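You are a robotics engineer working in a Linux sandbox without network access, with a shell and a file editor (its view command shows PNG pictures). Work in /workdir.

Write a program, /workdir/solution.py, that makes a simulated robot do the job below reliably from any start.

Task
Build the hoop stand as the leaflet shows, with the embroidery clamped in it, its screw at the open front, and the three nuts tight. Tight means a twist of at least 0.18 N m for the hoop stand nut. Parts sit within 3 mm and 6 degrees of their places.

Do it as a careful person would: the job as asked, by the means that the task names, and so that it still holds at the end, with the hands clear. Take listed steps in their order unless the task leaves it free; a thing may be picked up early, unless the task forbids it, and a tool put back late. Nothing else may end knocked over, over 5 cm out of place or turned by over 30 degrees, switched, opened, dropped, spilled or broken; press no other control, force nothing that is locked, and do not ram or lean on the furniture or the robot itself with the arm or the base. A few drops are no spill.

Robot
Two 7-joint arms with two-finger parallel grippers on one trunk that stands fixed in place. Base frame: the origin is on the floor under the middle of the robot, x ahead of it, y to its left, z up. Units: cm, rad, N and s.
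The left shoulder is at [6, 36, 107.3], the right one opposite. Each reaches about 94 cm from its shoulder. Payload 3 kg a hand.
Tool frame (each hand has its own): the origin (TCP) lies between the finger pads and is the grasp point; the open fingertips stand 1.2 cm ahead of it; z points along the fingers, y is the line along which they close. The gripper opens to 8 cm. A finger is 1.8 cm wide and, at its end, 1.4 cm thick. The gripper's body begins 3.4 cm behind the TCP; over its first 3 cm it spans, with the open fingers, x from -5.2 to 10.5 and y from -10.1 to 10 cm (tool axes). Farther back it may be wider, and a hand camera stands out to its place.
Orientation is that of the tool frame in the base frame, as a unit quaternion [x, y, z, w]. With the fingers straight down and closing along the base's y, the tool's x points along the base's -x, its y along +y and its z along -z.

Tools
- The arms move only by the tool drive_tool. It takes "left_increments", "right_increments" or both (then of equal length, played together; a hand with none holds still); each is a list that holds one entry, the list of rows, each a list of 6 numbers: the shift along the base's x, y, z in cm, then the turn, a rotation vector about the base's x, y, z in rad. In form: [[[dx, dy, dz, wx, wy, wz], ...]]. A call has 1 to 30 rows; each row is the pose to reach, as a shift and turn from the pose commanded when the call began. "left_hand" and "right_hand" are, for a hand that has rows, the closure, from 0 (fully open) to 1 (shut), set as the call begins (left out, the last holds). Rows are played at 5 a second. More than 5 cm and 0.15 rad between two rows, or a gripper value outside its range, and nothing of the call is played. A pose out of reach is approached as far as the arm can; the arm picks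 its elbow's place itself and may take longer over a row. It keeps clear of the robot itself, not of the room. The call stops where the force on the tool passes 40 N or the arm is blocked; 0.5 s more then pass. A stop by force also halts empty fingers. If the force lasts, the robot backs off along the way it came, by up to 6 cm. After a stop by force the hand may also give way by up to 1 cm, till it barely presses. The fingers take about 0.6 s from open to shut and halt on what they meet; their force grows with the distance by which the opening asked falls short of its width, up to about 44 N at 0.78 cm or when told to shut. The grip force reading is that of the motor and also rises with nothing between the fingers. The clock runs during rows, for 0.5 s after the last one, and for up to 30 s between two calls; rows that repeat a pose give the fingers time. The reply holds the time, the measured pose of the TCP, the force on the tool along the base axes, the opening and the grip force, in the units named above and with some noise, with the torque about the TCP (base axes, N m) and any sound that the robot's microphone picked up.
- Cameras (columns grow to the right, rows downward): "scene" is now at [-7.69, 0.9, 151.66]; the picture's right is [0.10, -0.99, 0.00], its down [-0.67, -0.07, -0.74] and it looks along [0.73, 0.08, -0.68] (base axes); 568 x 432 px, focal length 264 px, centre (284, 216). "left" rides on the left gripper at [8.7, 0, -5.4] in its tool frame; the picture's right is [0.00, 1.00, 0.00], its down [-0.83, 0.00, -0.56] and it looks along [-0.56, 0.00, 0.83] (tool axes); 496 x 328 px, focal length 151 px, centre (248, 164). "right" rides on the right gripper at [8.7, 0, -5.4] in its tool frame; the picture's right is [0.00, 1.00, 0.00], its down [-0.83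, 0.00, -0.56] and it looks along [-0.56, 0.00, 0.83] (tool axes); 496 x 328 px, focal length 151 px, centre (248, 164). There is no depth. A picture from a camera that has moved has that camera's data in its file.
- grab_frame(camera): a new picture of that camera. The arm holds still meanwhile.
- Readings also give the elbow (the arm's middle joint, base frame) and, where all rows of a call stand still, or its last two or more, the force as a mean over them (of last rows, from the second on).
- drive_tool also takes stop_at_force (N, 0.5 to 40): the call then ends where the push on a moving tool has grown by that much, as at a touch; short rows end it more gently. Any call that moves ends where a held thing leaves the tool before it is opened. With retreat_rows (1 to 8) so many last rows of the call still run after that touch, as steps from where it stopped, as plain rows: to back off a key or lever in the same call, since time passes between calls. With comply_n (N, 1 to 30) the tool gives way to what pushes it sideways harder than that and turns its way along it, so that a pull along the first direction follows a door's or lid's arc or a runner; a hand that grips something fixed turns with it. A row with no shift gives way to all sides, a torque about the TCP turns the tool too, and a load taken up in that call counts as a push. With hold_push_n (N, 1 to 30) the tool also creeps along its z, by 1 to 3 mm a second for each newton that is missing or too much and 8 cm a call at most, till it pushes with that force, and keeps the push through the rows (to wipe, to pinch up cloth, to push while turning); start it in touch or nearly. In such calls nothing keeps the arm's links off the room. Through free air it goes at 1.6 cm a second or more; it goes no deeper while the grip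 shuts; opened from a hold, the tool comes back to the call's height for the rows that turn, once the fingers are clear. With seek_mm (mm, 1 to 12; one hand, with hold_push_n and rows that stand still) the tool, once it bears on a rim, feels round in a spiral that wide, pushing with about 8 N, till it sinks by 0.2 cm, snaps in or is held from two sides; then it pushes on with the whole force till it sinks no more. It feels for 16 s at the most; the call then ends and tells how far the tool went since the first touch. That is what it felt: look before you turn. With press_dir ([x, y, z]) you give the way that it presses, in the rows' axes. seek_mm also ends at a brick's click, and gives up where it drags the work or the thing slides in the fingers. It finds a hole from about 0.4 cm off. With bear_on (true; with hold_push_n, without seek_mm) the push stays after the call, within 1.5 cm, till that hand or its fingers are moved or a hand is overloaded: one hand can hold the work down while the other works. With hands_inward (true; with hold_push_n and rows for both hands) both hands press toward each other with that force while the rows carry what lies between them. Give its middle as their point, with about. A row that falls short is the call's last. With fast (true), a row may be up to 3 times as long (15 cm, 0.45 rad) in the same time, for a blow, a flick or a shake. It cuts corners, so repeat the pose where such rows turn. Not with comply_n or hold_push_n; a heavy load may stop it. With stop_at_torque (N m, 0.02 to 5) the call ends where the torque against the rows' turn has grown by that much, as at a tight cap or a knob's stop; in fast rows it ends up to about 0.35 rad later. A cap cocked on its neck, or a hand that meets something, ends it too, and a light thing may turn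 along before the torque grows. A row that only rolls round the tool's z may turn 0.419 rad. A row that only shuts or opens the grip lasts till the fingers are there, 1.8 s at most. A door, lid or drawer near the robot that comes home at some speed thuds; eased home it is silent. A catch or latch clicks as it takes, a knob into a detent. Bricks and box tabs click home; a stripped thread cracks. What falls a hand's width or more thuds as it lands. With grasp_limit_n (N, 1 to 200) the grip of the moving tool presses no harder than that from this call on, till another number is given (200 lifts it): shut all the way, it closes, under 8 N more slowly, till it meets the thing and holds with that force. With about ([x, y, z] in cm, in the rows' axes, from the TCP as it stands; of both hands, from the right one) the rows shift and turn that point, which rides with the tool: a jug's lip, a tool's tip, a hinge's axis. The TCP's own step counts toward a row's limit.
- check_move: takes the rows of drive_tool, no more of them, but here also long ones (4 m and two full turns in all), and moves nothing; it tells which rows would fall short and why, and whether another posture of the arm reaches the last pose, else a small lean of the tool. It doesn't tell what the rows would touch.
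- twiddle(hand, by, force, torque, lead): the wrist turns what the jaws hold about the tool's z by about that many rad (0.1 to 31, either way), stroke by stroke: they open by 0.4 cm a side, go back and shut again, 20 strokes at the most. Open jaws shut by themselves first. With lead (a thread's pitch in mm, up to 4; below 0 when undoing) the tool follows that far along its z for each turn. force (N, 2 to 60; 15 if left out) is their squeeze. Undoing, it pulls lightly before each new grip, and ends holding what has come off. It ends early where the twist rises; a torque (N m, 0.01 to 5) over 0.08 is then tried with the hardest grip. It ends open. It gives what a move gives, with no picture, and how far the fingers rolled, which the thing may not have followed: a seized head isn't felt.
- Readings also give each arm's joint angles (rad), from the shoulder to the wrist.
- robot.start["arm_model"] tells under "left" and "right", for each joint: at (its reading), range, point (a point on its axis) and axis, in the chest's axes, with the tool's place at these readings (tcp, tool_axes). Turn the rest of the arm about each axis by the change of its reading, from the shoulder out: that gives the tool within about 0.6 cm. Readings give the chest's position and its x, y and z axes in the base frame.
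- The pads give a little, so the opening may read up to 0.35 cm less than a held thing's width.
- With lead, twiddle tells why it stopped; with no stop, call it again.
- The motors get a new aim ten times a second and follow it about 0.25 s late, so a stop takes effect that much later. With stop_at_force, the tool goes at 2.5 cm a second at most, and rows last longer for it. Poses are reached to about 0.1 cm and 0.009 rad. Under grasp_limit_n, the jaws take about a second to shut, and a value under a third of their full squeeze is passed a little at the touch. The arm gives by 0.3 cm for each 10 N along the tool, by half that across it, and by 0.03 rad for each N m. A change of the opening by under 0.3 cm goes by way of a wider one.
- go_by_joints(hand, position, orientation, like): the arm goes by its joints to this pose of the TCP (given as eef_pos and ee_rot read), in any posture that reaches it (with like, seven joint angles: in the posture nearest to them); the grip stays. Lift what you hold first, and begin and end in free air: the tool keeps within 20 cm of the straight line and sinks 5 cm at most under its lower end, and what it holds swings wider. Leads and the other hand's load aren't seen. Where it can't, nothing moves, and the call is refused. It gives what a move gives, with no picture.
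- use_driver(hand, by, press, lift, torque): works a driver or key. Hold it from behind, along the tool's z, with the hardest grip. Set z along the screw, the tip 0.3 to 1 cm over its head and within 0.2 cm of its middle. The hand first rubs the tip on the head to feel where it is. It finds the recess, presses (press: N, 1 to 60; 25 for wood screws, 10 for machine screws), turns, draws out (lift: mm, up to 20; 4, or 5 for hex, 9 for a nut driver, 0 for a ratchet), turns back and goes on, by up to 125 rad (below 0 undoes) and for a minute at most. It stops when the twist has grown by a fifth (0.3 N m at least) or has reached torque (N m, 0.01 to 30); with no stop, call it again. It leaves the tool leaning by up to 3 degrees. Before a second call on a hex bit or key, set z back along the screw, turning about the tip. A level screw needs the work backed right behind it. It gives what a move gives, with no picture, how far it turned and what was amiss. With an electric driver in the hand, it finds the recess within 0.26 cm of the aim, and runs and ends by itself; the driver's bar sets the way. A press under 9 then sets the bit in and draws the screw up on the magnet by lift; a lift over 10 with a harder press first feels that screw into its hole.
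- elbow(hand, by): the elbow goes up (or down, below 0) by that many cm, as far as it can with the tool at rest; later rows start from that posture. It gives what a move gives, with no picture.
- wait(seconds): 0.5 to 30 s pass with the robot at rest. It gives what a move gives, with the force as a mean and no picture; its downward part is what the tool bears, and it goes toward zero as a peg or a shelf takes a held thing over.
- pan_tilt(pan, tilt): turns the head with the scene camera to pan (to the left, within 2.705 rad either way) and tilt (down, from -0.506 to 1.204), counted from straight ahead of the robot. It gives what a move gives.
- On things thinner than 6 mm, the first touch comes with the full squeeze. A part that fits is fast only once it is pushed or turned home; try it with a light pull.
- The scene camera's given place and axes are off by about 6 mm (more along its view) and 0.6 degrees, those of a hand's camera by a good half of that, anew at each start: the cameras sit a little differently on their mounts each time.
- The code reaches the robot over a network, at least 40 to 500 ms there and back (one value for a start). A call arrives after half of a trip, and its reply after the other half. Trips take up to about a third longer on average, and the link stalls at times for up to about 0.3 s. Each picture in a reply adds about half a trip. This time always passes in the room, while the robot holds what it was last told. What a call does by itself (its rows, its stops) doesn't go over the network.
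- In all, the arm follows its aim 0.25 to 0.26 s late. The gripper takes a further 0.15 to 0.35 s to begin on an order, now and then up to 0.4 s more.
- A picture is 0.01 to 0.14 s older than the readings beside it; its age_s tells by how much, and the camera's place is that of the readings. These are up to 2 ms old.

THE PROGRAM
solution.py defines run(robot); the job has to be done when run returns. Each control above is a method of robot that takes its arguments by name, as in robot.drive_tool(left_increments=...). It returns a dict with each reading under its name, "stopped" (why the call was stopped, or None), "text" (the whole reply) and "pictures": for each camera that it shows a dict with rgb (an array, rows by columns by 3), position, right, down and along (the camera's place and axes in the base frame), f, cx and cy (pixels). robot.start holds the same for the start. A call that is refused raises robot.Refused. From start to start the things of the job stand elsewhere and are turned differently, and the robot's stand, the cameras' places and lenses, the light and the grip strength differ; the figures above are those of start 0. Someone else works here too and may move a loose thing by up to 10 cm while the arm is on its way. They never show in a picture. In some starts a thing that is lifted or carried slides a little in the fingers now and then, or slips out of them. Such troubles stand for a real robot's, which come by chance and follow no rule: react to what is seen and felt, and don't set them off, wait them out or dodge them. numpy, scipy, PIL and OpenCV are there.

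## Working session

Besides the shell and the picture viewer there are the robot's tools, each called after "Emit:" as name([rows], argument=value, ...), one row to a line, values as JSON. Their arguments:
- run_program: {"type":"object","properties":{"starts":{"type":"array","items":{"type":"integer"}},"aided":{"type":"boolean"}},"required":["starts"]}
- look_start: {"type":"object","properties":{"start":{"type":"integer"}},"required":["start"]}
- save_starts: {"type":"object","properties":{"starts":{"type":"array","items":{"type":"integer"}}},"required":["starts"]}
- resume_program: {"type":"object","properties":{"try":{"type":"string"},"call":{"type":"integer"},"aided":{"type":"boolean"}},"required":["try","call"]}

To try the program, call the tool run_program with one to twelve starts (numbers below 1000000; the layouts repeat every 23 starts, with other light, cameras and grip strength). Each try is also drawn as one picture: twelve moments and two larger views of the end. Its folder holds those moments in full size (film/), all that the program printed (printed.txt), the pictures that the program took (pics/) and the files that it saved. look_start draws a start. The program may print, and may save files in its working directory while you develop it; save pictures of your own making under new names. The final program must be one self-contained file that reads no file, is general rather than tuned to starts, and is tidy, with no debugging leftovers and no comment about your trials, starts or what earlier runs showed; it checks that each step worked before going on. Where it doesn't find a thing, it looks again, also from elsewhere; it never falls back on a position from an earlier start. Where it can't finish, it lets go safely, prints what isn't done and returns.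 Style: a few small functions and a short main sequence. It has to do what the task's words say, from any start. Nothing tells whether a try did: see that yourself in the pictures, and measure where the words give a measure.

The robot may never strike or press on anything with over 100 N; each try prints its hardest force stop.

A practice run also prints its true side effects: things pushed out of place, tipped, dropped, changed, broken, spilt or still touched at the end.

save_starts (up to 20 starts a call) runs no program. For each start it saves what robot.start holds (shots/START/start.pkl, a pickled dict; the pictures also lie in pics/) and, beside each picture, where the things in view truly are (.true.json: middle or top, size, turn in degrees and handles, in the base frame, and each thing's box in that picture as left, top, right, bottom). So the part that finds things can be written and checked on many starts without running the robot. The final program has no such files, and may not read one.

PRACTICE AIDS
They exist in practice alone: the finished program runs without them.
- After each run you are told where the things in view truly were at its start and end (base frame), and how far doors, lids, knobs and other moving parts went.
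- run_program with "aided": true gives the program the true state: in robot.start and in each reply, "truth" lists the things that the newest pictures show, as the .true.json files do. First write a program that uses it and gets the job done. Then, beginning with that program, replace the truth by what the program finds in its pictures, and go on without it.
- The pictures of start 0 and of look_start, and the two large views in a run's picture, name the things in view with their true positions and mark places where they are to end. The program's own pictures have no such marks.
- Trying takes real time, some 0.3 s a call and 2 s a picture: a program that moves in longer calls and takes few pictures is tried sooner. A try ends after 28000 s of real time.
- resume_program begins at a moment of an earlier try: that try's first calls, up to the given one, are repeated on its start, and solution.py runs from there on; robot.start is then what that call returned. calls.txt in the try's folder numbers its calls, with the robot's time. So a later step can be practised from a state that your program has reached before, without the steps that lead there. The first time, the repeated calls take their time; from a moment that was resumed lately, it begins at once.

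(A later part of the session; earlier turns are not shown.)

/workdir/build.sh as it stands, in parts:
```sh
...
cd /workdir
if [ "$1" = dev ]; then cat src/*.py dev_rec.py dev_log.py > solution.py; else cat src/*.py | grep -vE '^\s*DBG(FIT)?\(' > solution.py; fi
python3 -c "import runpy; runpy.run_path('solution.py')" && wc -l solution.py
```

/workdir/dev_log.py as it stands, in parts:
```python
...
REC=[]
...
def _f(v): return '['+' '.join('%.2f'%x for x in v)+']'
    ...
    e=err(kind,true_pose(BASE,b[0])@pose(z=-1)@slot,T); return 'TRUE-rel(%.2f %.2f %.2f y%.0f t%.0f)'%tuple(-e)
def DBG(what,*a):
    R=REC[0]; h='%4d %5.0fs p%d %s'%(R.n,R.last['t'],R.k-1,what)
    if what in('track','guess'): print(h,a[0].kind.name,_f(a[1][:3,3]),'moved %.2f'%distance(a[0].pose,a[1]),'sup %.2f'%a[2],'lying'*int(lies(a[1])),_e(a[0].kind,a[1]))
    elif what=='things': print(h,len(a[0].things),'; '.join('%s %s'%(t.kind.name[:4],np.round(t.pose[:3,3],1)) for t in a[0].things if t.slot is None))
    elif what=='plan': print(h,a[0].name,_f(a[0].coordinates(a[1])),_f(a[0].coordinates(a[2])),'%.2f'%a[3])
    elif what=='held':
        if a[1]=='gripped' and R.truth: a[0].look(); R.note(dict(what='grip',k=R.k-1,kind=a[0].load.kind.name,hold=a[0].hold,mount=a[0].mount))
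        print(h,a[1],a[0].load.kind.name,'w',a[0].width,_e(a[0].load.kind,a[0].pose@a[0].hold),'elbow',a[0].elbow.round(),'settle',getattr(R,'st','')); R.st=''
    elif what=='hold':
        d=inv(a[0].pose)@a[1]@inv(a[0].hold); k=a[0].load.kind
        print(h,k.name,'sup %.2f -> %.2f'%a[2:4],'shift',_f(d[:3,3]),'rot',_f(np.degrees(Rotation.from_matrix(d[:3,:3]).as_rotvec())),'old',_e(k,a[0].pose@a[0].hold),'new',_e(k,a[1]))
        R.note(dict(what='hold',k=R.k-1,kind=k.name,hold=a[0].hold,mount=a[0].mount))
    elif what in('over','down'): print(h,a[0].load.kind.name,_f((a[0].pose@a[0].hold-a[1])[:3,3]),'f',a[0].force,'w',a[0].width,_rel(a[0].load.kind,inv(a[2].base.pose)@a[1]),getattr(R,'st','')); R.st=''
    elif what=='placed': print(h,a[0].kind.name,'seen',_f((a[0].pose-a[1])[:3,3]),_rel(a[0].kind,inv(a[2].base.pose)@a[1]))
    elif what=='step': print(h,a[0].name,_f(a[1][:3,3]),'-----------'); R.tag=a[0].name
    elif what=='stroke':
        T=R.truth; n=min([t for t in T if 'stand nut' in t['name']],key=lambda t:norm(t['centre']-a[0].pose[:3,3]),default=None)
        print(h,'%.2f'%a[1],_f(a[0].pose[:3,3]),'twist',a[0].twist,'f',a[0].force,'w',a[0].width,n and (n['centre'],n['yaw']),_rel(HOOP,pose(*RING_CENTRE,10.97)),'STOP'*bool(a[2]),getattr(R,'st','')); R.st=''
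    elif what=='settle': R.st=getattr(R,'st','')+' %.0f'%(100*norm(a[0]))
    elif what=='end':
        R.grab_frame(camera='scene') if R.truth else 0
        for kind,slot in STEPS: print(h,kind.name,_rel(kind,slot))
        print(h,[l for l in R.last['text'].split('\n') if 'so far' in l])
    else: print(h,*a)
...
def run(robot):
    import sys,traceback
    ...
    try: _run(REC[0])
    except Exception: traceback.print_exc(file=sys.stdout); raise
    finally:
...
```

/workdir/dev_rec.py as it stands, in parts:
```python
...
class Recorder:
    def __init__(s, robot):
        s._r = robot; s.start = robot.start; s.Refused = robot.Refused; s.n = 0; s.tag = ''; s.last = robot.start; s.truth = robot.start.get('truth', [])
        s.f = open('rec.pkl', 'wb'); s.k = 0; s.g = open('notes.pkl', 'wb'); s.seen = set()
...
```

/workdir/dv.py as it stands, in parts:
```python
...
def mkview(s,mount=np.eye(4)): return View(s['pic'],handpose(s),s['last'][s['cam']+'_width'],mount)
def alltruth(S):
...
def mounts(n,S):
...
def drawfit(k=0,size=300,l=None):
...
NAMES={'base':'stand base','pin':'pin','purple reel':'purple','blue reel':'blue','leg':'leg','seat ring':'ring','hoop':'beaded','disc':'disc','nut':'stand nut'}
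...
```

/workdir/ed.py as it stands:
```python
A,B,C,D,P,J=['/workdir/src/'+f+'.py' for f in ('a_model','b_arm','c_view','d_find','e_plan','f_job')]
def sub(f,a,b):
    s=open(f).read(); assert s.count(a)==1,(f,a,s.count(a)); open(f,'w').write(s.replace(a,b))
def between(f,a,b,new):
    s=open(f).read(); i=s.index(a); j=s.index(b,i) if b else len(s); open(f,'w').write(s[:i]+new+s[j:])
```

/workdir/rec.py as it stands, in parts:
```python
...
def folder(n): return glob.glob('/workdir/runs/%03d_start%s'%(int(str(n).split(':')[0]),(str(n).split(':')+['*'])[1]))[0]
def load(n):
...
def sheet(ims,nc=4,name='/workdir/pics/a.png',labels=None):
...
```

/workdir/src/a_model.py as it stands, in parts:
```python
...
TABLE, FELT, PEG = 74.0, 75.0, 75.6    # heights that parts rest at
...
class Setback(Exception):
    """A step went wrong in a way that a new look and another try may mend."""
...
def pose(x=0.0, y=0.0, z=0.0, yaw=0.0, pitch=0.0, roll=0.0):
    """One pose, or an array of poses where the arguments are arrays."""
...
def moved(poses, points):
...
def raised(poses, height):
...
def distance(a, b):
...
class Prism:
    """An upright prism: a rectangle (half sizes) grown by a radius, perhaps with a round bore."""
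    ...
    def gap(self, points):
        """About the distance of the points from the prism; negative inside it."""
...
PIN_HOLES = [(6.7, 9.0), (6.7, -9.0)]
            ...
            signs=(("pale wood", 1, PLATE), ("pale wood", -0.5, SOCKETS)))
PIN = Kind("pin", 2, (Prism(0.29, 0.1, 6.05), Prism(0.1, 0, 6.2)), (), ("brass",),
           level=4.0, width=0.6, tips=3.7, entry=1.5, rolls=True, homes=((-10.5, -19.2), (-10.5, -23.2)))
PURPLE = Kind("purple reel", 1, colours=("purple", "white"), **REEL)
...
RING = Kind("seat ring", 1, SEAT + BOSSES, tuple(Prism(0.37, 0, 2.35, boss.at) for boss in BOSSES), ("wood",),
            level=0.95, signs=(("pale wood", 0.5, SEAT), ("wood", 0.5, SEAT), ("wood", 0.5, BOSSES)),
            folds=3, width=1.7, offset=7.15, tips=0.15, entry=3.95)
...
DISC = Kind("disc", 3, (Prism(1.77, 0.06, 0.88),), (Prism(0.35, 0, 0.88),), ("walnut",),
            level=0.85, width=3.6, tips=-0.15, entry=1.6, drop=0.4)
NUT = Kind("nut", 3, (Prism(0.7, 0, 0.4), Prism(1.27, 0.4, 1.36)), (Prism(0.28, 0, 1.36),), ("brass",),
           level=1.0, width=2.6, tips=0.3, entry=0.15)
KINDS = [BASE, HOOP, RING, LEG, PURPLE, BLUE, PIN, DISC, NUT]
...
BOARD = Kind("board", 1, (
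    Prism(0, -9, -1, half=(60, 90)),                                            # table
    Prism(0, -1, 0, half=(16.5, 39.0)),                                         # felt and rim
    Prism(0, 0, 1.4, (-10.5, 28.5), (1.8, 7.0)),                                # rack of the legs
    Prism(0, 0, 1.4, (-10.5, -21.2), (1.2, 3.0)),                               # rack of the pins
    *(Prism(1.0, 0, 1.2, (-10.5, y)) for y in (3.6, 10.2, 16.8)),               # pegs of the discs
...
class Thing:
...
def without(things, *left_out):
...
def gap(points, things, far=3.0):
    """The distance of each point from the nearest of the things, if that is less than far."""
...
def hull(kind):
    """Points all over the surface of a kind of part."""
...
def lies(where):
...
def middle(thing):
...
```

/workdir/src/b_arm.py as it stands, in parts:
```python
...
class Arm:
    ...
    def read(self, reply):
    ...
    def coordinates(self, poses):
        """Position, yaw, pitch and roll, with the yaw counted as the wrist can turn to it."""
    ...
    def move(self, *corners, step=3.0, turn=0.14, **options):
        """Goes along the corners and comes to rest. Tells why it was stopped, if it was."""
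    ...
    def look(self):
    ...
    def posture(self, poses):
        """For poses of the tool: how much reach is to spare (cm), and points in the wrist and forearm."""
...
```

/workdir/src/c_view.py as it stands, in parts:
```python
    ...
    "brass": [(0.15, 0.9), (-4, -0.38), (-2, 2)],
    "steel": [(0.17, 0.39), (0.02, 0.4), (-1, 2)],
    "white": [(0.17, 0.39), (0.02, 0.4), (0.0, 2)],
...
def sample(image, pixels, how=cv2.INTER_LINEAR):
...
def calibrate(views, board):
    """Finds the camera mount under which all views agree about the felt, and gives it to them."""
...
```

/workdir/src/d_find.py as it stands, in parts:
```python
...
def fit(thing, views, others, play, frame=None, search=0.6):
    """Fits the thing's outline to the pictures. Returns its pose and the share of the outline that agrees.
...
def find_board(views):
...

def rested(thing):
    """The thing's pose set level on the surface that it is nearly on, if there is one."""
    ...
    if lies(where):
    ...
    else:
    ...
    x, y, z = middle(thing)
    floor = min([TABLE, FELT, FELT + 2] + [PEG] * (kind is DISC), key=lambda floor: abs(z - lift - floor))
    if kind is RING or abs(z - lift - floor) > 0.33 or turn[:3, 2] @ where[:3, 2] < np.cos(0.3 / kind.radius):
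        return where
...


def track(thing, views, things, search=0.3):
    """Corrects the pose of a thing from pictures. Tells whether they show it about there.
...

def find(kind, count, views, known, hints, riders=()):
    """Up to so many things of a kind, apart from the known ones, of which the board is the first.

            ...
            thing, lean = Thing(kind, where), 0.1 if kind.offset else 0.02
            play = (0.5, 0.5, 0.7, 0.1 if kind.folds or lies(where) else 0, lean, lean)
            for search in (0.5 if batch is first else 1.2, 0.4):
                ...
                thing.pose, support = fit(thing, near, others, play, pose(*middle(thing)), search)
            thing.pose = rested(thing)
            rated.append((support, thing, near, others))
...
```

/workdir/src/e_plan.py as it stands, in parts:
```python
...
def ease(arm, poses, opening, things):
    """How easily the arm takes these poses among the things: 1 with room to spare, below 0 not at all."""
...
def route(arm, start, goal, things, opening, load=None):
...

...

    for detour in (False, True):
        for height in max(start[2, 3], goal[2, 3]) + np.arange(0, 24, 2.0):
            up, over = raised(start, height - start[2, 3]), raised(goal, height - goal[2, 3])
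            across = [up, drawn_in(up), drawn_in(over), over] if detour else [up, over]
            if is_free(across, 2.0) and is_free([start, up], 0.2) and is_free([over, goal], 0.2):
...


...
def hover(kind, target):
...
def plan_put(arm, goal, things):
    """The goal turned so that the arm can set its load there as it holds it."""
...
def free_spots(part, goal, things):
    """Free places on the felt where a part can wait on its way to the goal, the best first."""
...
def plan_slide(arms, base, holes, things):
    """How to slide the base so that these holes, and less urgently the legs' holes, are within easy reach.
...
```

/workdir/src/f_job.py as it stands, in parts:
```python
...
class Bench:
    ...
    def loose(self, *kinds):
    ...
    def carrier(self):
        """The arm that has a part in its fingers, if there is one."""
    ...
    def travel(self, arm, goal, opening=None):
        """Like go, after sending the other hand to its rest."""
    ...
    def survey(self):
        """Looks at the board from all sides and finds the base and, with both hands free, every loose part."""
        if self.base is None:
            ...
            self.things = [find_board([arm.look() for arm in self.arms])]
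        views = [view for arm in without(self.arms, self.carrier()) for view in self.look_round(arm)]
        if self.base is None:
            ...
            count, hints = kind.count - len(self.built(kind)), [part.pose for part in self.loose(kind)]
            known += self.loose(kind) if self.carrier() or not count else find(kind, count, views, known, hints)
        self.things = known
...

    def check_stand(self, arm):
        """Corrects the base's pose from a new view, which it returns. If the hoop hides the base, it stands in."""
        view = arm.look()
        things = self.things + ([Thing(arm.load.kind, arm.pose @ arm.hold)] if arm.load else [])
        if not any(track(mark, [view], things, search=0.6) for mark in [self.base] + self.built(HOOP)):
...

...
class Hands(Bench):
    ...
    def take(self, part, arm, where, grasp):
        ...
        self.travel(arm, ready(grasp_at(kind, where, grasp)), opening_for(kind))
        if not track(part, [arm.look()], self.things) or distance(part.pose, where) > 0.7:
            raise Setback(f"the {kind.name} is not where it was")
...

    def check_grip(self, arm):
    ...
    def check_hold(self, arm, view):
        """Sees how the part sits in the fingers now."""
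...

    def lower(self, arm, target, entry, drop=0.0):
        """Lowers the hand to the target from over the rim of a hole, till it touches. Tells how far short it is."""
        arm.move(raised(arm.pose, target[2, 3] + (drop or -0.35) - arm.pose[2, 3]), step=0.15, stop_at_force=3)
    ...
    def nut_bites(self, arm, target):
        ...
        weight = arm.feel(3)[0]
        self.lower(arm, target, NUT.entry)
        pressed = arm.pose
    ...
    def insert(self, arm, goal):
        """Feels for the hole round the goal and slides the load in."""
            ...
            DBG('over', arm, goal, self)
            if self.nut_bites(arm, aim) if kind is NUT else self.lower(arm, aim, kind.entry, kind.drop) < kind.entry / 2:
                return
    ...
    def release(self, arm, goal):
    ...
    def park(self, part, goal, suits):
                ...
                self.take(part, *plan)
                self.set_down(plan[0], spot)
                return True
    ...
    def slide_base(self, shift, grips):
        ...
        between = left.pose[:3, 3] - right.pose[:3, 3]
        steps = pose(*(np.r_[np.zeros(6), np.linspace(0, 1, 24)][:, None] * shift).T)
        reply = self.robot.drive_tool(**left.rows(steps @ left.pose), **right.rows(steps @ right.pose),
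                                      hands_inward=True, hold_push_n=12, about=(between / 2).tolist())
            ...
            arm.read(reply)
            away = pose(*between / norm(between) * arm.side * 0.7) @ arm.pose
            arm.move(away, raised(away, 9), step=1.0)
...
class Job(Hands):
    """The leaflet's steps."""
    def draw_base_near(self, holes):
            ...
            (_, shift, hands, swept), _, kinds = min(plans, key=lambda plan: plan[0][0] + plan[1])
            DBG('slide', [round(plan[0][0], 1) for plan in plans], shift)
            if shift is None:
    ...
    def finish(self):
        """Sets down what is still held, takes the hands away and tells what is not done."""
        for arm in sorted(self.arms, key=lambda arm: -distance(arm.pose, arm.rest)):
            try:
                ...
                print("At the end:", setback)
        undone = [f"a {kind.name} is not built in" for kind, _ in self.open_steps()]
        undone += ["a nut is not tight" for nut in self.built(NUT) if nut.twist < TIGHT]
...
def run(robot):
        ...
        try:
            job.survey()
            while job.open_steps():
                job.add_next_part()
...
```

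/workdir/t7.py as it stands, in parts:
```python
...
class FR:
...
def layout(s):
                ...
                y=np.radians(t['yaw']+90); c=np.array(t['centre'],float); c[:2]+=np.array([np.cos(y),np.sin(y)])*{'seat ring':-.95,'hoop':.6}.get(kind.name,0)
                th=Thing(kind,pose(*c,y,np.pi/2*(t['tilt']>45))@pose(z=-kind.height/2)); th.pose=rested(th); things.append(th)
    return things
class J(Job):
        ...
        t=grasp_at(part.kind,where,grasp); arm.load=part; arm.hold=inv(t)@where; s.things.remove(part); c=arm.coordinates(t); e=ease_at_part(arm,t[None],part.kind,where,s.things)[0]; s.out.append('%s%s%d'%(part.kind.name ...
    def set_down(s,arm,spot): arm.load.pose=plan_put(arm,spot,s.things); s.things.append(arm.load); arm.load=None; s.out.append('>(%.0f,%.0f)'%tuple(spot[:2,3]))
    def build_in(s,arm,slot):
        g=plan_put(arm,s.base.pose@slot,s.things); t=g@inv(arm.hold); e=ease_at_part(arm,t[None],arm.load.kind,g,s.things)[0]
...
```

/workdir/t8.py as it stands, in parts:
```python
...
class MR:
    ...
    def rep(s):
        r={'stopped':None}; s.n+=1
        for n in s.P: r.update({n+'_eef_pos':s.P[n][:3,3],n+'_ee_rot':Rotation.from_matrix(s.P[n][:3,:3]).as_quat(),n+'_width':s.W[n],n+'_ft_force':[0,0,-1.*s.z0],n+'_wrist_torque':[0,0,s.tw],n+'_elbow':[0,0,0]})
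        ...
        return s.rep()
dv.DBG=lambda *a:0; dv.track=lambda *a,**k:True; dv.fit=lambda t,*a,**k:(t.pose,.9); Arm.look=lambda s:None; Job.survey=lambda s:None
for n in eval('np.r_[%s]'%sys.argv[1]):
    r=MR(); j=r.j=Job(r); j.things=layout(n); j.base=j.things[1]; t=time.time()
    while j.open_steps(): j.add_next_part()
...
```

```bash
cd /workdir && python3 - <<'E'
from ed import *
sub('dev_rec.py',"s.n = 0; s.tag = '';","s.n = 0; s.st = ''; s.tag = '';")
sub('dev_log.py',"def DBG(what,*a):\n","def DBG(what,*a):\n    try: _DBG(what,*a)\n    except Exception as e: print('   0 LOGFAIL',what,repr(e)[:100])\ndef _DBG(what,*a):\n")
sub('dev_log.py',"traceback.print_exc(file=sys.stdout); raise","traceback.print_exc(file=sys.stdout)")
sub('dev_log.py',"[-700:]","[-300:]")
E
for s in 23 24 25 27 30 31 35 37 38 39 44; do echo "== $s: $(grep -c ' things' runs/021_start$s/log.txt) $(grep ' things' runs/021_start$s/log.txt | cut -c1-28 | tr '\n' ' ') $(grep -E '^Looking' runs/021_start$s/log.txt) $(grep slide runs/021_start$s/log.txt | grep -v File | cut -c16-70| head -1)"; done; grep -vE 'guess|track' runs/021_start36/log.txt | cut -c1-150 | head -6; grep -B3 Looking runs/021_start30/log.txt | cut -c1-150
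python3 - <<'E'
import re,glob
for f in sorted(glob.glob('/workdir/runs/021*/log.txt')):
    for l in open(f):
        m=re.search(r'track (.*) \[.*sup (\S+) .*err\((\S+) (\S+) (\S+) y(\S+) t(\S+)\)',l)
        if m and int(l[:4])<45 and (float(m[2])<.62 or max(abs(float(m[k])) for k in (3,4,5))>.2): print(f[-12:-8],l.strip()[:120])
E
```

```text
== 23: 1   36    84s p15 things 17 bo    slide [np.float64(127.4), np.float64(127.4), np.float6
== 24: 1   36    75s p15 things 17 bo    slide [np.float64(133.4), np.float64(128.0), np.float6
== 25: 1   36    76s p15 things 17 bo    slide [np.float64(127.7), np.float64(127.7), np.float6
== 27: 1   36    83s p15 things 17 bo    slide [np.float64(133.9), np.float64(127.8), np.float6
== 30: 2   36    80s p15 things 17 bo   71   182s p30 things 17 bo  Looking again: the nut is not where it was  slide [np.float64(129.4), np.float64(128.5), np.float6
== 31: 1   36    74s p15 things 17 bo    slide [np.float64(133.9), np.float64(133.9), np.float6
== 35: 1   36    74s p15 things 17 bo   
== 37: 1   36    77s p15 things 17 bo    slide [np.float64(142.8), np.float64(134.3), np.float6
== 38: 1   36    86s p15 things 17 bo    slide [np.float64(131.6), np.float64(131.6), np.float6
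== 39: 1   36    72s p15 things 17 bo    slide [np.float64(127.7), np.float64(127.7), np.float6
== 44: 1   36    73s p15 things 17 bo    slide [np.float64(128.7), np.float64(128.2), np.float6
  20    35s p8 cal 894 0.0094 [-0.05  0.11  0.16 -0.    0.    0.01]
  36    71s p15 cal 833 0.0076 [-0.15 -0.17  0.08 -0.   -0.01  0.  ]
  36    71s p15 things 17 boar [76.   7.4 75. ]; base [83.6  7.4 75. ]; hoop [ 82.7 -17.5  75. ]; seat [79.1 42.1 74.9]; leg [65.5 35.9 75. ]; leg [65
  36    71s p15 slide [np.float64(128.2), np.float64(127.9), np.float64(127.9)] [-6.5 -1.   0. ]
Looking again: the right hand has no free way
  72   168s p29 things 17 boar [76.   7.4 75. ]; base [83.6  7.5 75. ]; hoop [ 82.7 -17.5  75. ]; seat [79.1 42.1 74.9]; leg [65.5 30.9 75. ]; leg [65
  36    80s p15 slide [np.float64(129.4), np.float64(128.5), np.float64(128.5)] [-3.5 -0.5  0. ]
  36    80s p15 plan right [65.52 -21.43 76.50 1.05 0.00 0.00] [62.27 -20.63 76.50 -0.14 0.00 0.00] 1.96
  39   104s p16 track nut [65.54 -21.46 75.00] moved 0.03 sup 0.39  err(0.04 0.04 -0.02 y0 t0)
Looking again: the nut is not where it was
rt30 36    80s p15 track pin [65.51 -26.63 74.00] moved 0.02 sup 0.80  err(0.01 0.07 -1.00 y0 t0)
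rt30 39   104s p16 track nut [65.54 -21.46 75.00] moved 0.03 sup 0.39  err(0.04 0.04 -0.02 y0 t0)
rt35 36    74s p15 track pin [65.58 -6.73 74.00] moved 0.01 sup 0.85  err(0.08 -0.03 -1.00 y0 t0)
rt35 41   100s p16 track pin [65.55 -6.66 74.00] moved 0.08 sup 0.73  err(0.05 0.04 -1.00 y0 t0)
rt44 36    73s p15 track pin [65.49 -11.65 74.00] moved 0.01 sup 0.83  err(-0.01 0.05 -1.00 y0 t0)
```

```bash
cd /workdir && cat >> dv.py <<'E'
def runviews(n):
    """views of a run of the real program (mounts from its first survey)"""
    S=load(n); f=folder(n)+'/mounts.pkl'
    if not os.path.exists(f):
        b=find_board([mkview(s) for s in S[2:16]]).pose
        pickle.dump(({c:calibrate([mkview(s) for s in S[2:16] if s['cam']==c],b) for c in ('left','right')},b),open(f,'wb'))
    M,b=pickle.load(open(f,'rb')); return S,(lambda k:mkview(S[k],M[S[k]['cam']])),Thing(BOARD,b)
def truethings(T):
    out=[]
    for kind in KINDS:
        for t in T:
            if NAMES[kind.name] in t['name']:
                y=np.radians(t['yaw']+90); c=np.array(t['centre'],float); c[:2]+=np.array([np.cos(y),np.sin(y)])*{'seat ring':-.95,'hoop':.6}.get(kind.name,0)
                th=Thing(kind,pose(*c,y,np.pi/2*(t['tilt']>45))@pose(z=-kind.height/2)); out.append(th)
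    return out
E
cat > t9.py <<'E'
import dv
from dv import *
dv.DBG=lambda *a:0
ims=[];lab=[]
for n,ks in (('21:30',(16,31)),('21:27',(16,)),('21:24',(16,))):
    S,V,board=runviews(n)
    for k in ks:
        T=truethings(S[k]['truth']); v=V(k)
        for t in sorted([t for t in T if t.kind is NUT],key=lambda t:distance(t.pose,v.camera))[:2]:
            t.pose[2,3]=75
            w,s=fit(t,[v],[board]+without(T,t),(.3,.3,.01,0,0,0),pose(*middle(t)),.3)
            if s>0: ims.append(drawfit(size=220)); lab.append('%s %d %.2f'%(n,k,s))
sheet(ims,4,labels=lab)
E
export OMP_NUM_THREADS=1; python3 t9.py; python3 - <<'E'
from t7 import *
dv.DBG=lambda *a:0
j=J(FR()); j.things=layout(13); j.base=j.things[1]
c,sh,h,_=plan_slide(j.arms,j.base,PIN_HOLES,j.things); a=j.arms[1]
print(sh,a.coordinates(h[1]),[ (z,ease(a,raised(h[1],z)[None],0,j.things).round(2),a.posture(raised(h[1],z))[0].round(1)) for z in (0,3,7,12,20,27)])
E
```

```text
[-6.5 -1.   0. ] [76.7   -5.3   76.9    1.571  0.15   0.   ] [(0, array([0.16]), np.float64(1.1)), (3, array([0.48]), np.float64(1.4)), (7, array([0.56]), np.float64(1.7)), (12, array([0.56]), np.float64(1.7)), (20, array([0.3]), np.float64(0.9)), (27, array([-0.16]), np.float64(-0.5))]
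```

View /workdir/pics/a.png

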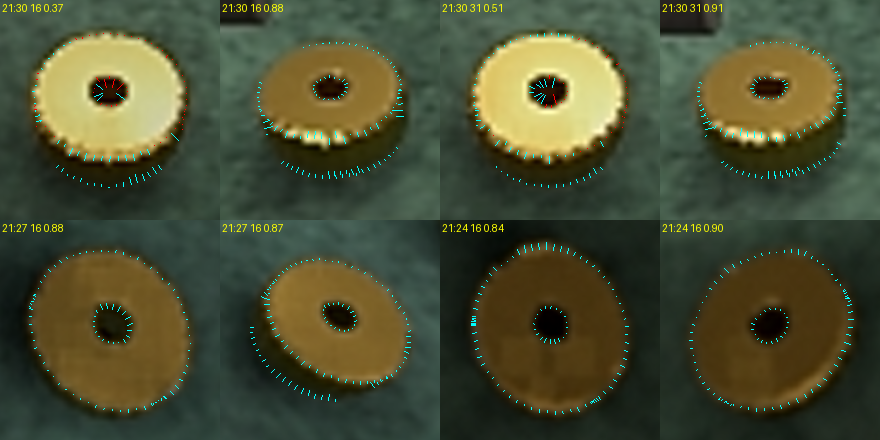

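```bash
cd /workdir && python3 - <<'E'
from ed import *
sub(C,'''    "steel":''','''    "glare": [(0.15, 0.7), (-0.6, 0.3), (0.3, 3)],
    "steel":''')
sub(A,'''(), ("brass",),
           level=4.0''','''(), ("brass", "glare"),
           level=4.0''')
sub(A,'''(Prism(0.28, 0, 1.36),), ("brass",),''','''(Prism(0.28, 0, 1.36),), ("brass", "glare"),''')
sub(P,'''        for height in max(start[2, 3], goal[2, 3]) + np.arange(0, 24, 2.0):
            up, over = raised(start, height - start[2, 3]), raised(goal, height - goal[2, 3])
''','''        for height in np.arange(min(start[2, 3], goal[2, 3]), 116, 2.0):
            up, over = (raised(end, max(height - end[2, 3], 0)) for end in (start, goal))
''')
sub(D,'def rested(thing):','def rested(thing, board):')
sub(D,'''    floor = min([TABLE, FELT, FELT + 2] + [PEG] * (kind is DISC), key=lambda floor: abs(z - lift - floor))
''','''    on_board = gap(np.array([x, y, FELT - 0.5]), [board]) < 0
    floors = [FELT, FELT + 2] + [PEG] * (kind is DISC) if on_board else [TABLE]
    floor = min(floors, key=lambda floor: abs(z - lift - floor))
''')
sub(D,'if kind is RING or abs(z - lift - floor) > 0.33 or','if kind is RING or z - lift - floor > 0.33 or')
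sub(D,'thing.pose = rested(thing)','thing.pose = rested(thing, known[0])')
sub(D,'play = (0.5, 0.5, 0.7, 0.1 if','play = (0.5, 0.5, 0.01 if batch is first else 0.7, 0.1 if')
sub(D,'''def find(kind, count''','''def is_gone(thing, view):
    """Whether a view shows bare felt where a thing should be."""
    pixels = view.pixels(moved(thing.pose, hull(thing.kind)))[None]
    shown, bare = sample(view.open, pixels), sample(cv2.erode(view.felt, np.ones((5, 5))), pixels)
    DBG('gone', thing, shown.mean(), bare.mean(), distance(view.camera, thing.pose))
    return distance(view.camera, thing.pose) < 50 * thing.kind.width and bare.mean() > 0.1 + 0.3 * shown.mean()


def find(kind, count''')
sub('t7.py','rested(th)','rested(th,things[0])')
sub(J,'''        """Looks at the board from all sides and finds the base and, with both hands free, every loose part."""''','''        """Looks at the board from all sides and finds the base and every loose part."""''')
sub(J,'for arm in without(self.arms, self.carrier()) for view','for arm in self.arms for view')
sub(J,'known += self.loose(kind) if self.carrier() or not count else find(kind, count, views, known, hints)','known += find(kind, count, views, known, hints) if count else []')
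sub(J,'''    def check_stand(self, arm):''','''    def look(self, arm):
        view = arm.look()
        for part in self.loose(*KINDS):
            if is_gone(part, view):
                raise Setback(f"the {part.kind.name} is not where it was")
        return view

    def check_stand(self, arm):''')
sub(J,'''        view = arm.look()
        things = self.things +''','''        view = self.look(arm)
        things = self.things +''')
sub(J,'if not track(part, [arm.look()], self.things) or distance(part.pose, where)','if not track(part, [self.look(arm)], self.things) or distance(part.pose, where)')
between(J,'    def set_down(','    def build_in(','''    def set_down(self, arm, spot, into_hole):
        goal = plan_put(arm, spot, self.things)
        self.travel(arm, hover(arm.load.kind, goal @ inv(arm.hold)))
        self.check_hold(arm, arm.look())
        if into_hole:
            self.insert(arm, goal)
        else:
            arm.move(raised(goal @ inv(arm.hold), 1.5), step=0.5, stop_at_force=4)
            self.lower(arm, goal @ inv(arm.hold))
        self.release(arm, goal)

    def empty_hands(self):
        """Sets a part that is still held back where it was taken from, or else on the felt."""
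        arm = self.carrier()
        for spot in [arm.load.pose] + free_spots(arm.load, arm.pose, self.things) if arm else []:
            try:
                return self.set_down(arm, spot, spot is arm.load.pose and arm.load.kind.homes and not lies(spot))
            except Setback:
                self.check_grip(arm)
        if arm:
            raise Setback(f"the {arm.load.kind.name} cannot be set down")

''')
sub(J,'self.set_down(plan[0], spot)','self.set_down(plan[0], spot, bool(part.kind.homes))')
sub('t7.py','def set_down(s,arm,spot):','def set_down(s,arm,spot,h):')
sub(J,'''    def lower(self, arm, target, entry, drop=0.0):
        """Lowers the hand to the target from over the rim of a hole, till it touches. Tells how far short it is."""''','''    def lower(self, arm, target, drop=0.0):
        """Lowers the hand toward the target till it touches. Tells how far short it stays."""''')
sub(J,'self.lower(arm, target, NUT.entry)','self.lower(arm, target)')
sub(J,'self.lower(arm, aim, kind.entry, kind.drop)','self.lower(arm, aim, kind.drop)')
sub(J,'''        steps = pose(*(np.r_[np.zeros(6), np.linspace(0, 1, 24)][:, None] * shift).T)
''','''        slack = 0.7 * between / norm(between)   # the right hand takes this up as the hands close in
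        steps = pose(*(np.clip(np.linspace(-0.3, 1.2, 30), 0, 1)[:, None] * (shift - slack)).T)
''')
sub(J,'pose(*between / norm(between) * arm.side * 0.7) @ arm.pose','pose(*slack * arm.side) @ arm.pose')
between(J,'''        for arm in sorted(self.arms, key=lambda arm: -distance''','''        undone = [''','''        for step in [self.empty_hands] + [functools.partial(self.go, arm, arm.rest) for arm in self.arms]:
            try:
                step()
            except (Setback, self.robot.Refused) as setback:
                print("At the end:", setback)
''')
sub(J,'''            job.survey()
''','''            job.empty_hands()
            job.survey()
''')
sub(J,"[round(plan[0][0], 1) for plan in plans]","np.array([plan[0][0] for plan in plans])")
sub('dev_log.py',"    elif what=='settle'","    elif what=='gone':\n        if a[2]>.08 and a[3]<50*a[0].kind.width: print(h,a[0].kind.name,_f(a[1:]))\n    elif what=='settle'")
s=open('t8.py').read()
s=s.replace("dv.DBG=lambda *a:0; dv.track","exec(open('dev_rec.py').read()+open('dev_log.py').read(),dv.__dict__); os.chdir('/workdir'); dv.track")
s=s.replace("r={'stopped':None}; s.n+=1","r={'stopped':None,'text':'','t':s.t,'truth':TR}; s.n+=1")
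s=s.replace("r=MR(); j=r.j=Job(r); j.things=layout(n);","TR=json.load(open(f'shots/{n}/pics/000_scene.true.json'))['things']; r=MR(); r.start=r.rep(); r.grab_frame=lambda camera:dict(text='',pictures={camera:0}); L=layout(n); os.chdir('/tmp'); dv.REC[:]=[dv.Recorder(r)]; os.chdir('/workdir'); j=r.j=Job(dv.REC[0]); j.things=L;")
open('t8.py','w').write(s)
E
export OMP_NUM_THREADS=1; python3 t8.py 13 > /tmp/o.txt 2>&1; grep -c . /tmp/o.txt; grep LOGFAIL /tmp/o.txt | sort | uniq -c; tail -2 /tmp/o.txt; python3 - <<'E'
import dv
from dv import *
dv.DBG=lambda w,*a: w=='gone' and a[2]>.03 and print('  ',a[0].kind.name,np.round(a[1:],2),a[3]<50*a[0].kind.width)
for n in ('21:23','21:44'):
    S,V,board=runviews(n); T=truethings(alltruth(S[:16]))
    for k in range(16,len(S)): v=V(k); print(n,k,[t.kind.name for t in T if is_gone(t,v)])
E
./build.sh dev
```

```text
23
             ^^^^^^^^^^^
AttributeError: 'NoneType' object has no attribute 'pixels'
21:23 16 []
21:23 17 []
   base [ 0.76  0.05 28.97] False
   hoop [ 0.31  0.17 49.94] False
21:23 18 []
   base [ 0.73  0.11 29.14] False
   hoop [ 0.42  0.37 20.72] True
21:23 19 ['hoop']
   base [ 0.76  0.05 28.97] False
   hoop [ 0.31  0.17 49.94] False
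21:23 20 []
   base [ 0.5   0.16 31.37] False
   hoop [ 0.87  0.28 31.62] True
21:23 21 []
   seat ring [ 0.62  0.08 30.63] True
21:44 16 []
21:44 17 []
   seat ring [ 0.81  0.08 35.87] True
21:44 18 []
21:44 19 []
   seat ring [ 0.81  0.08 35.87] True
21:44 20 []
21:44 21 []
1424 solution.py
```

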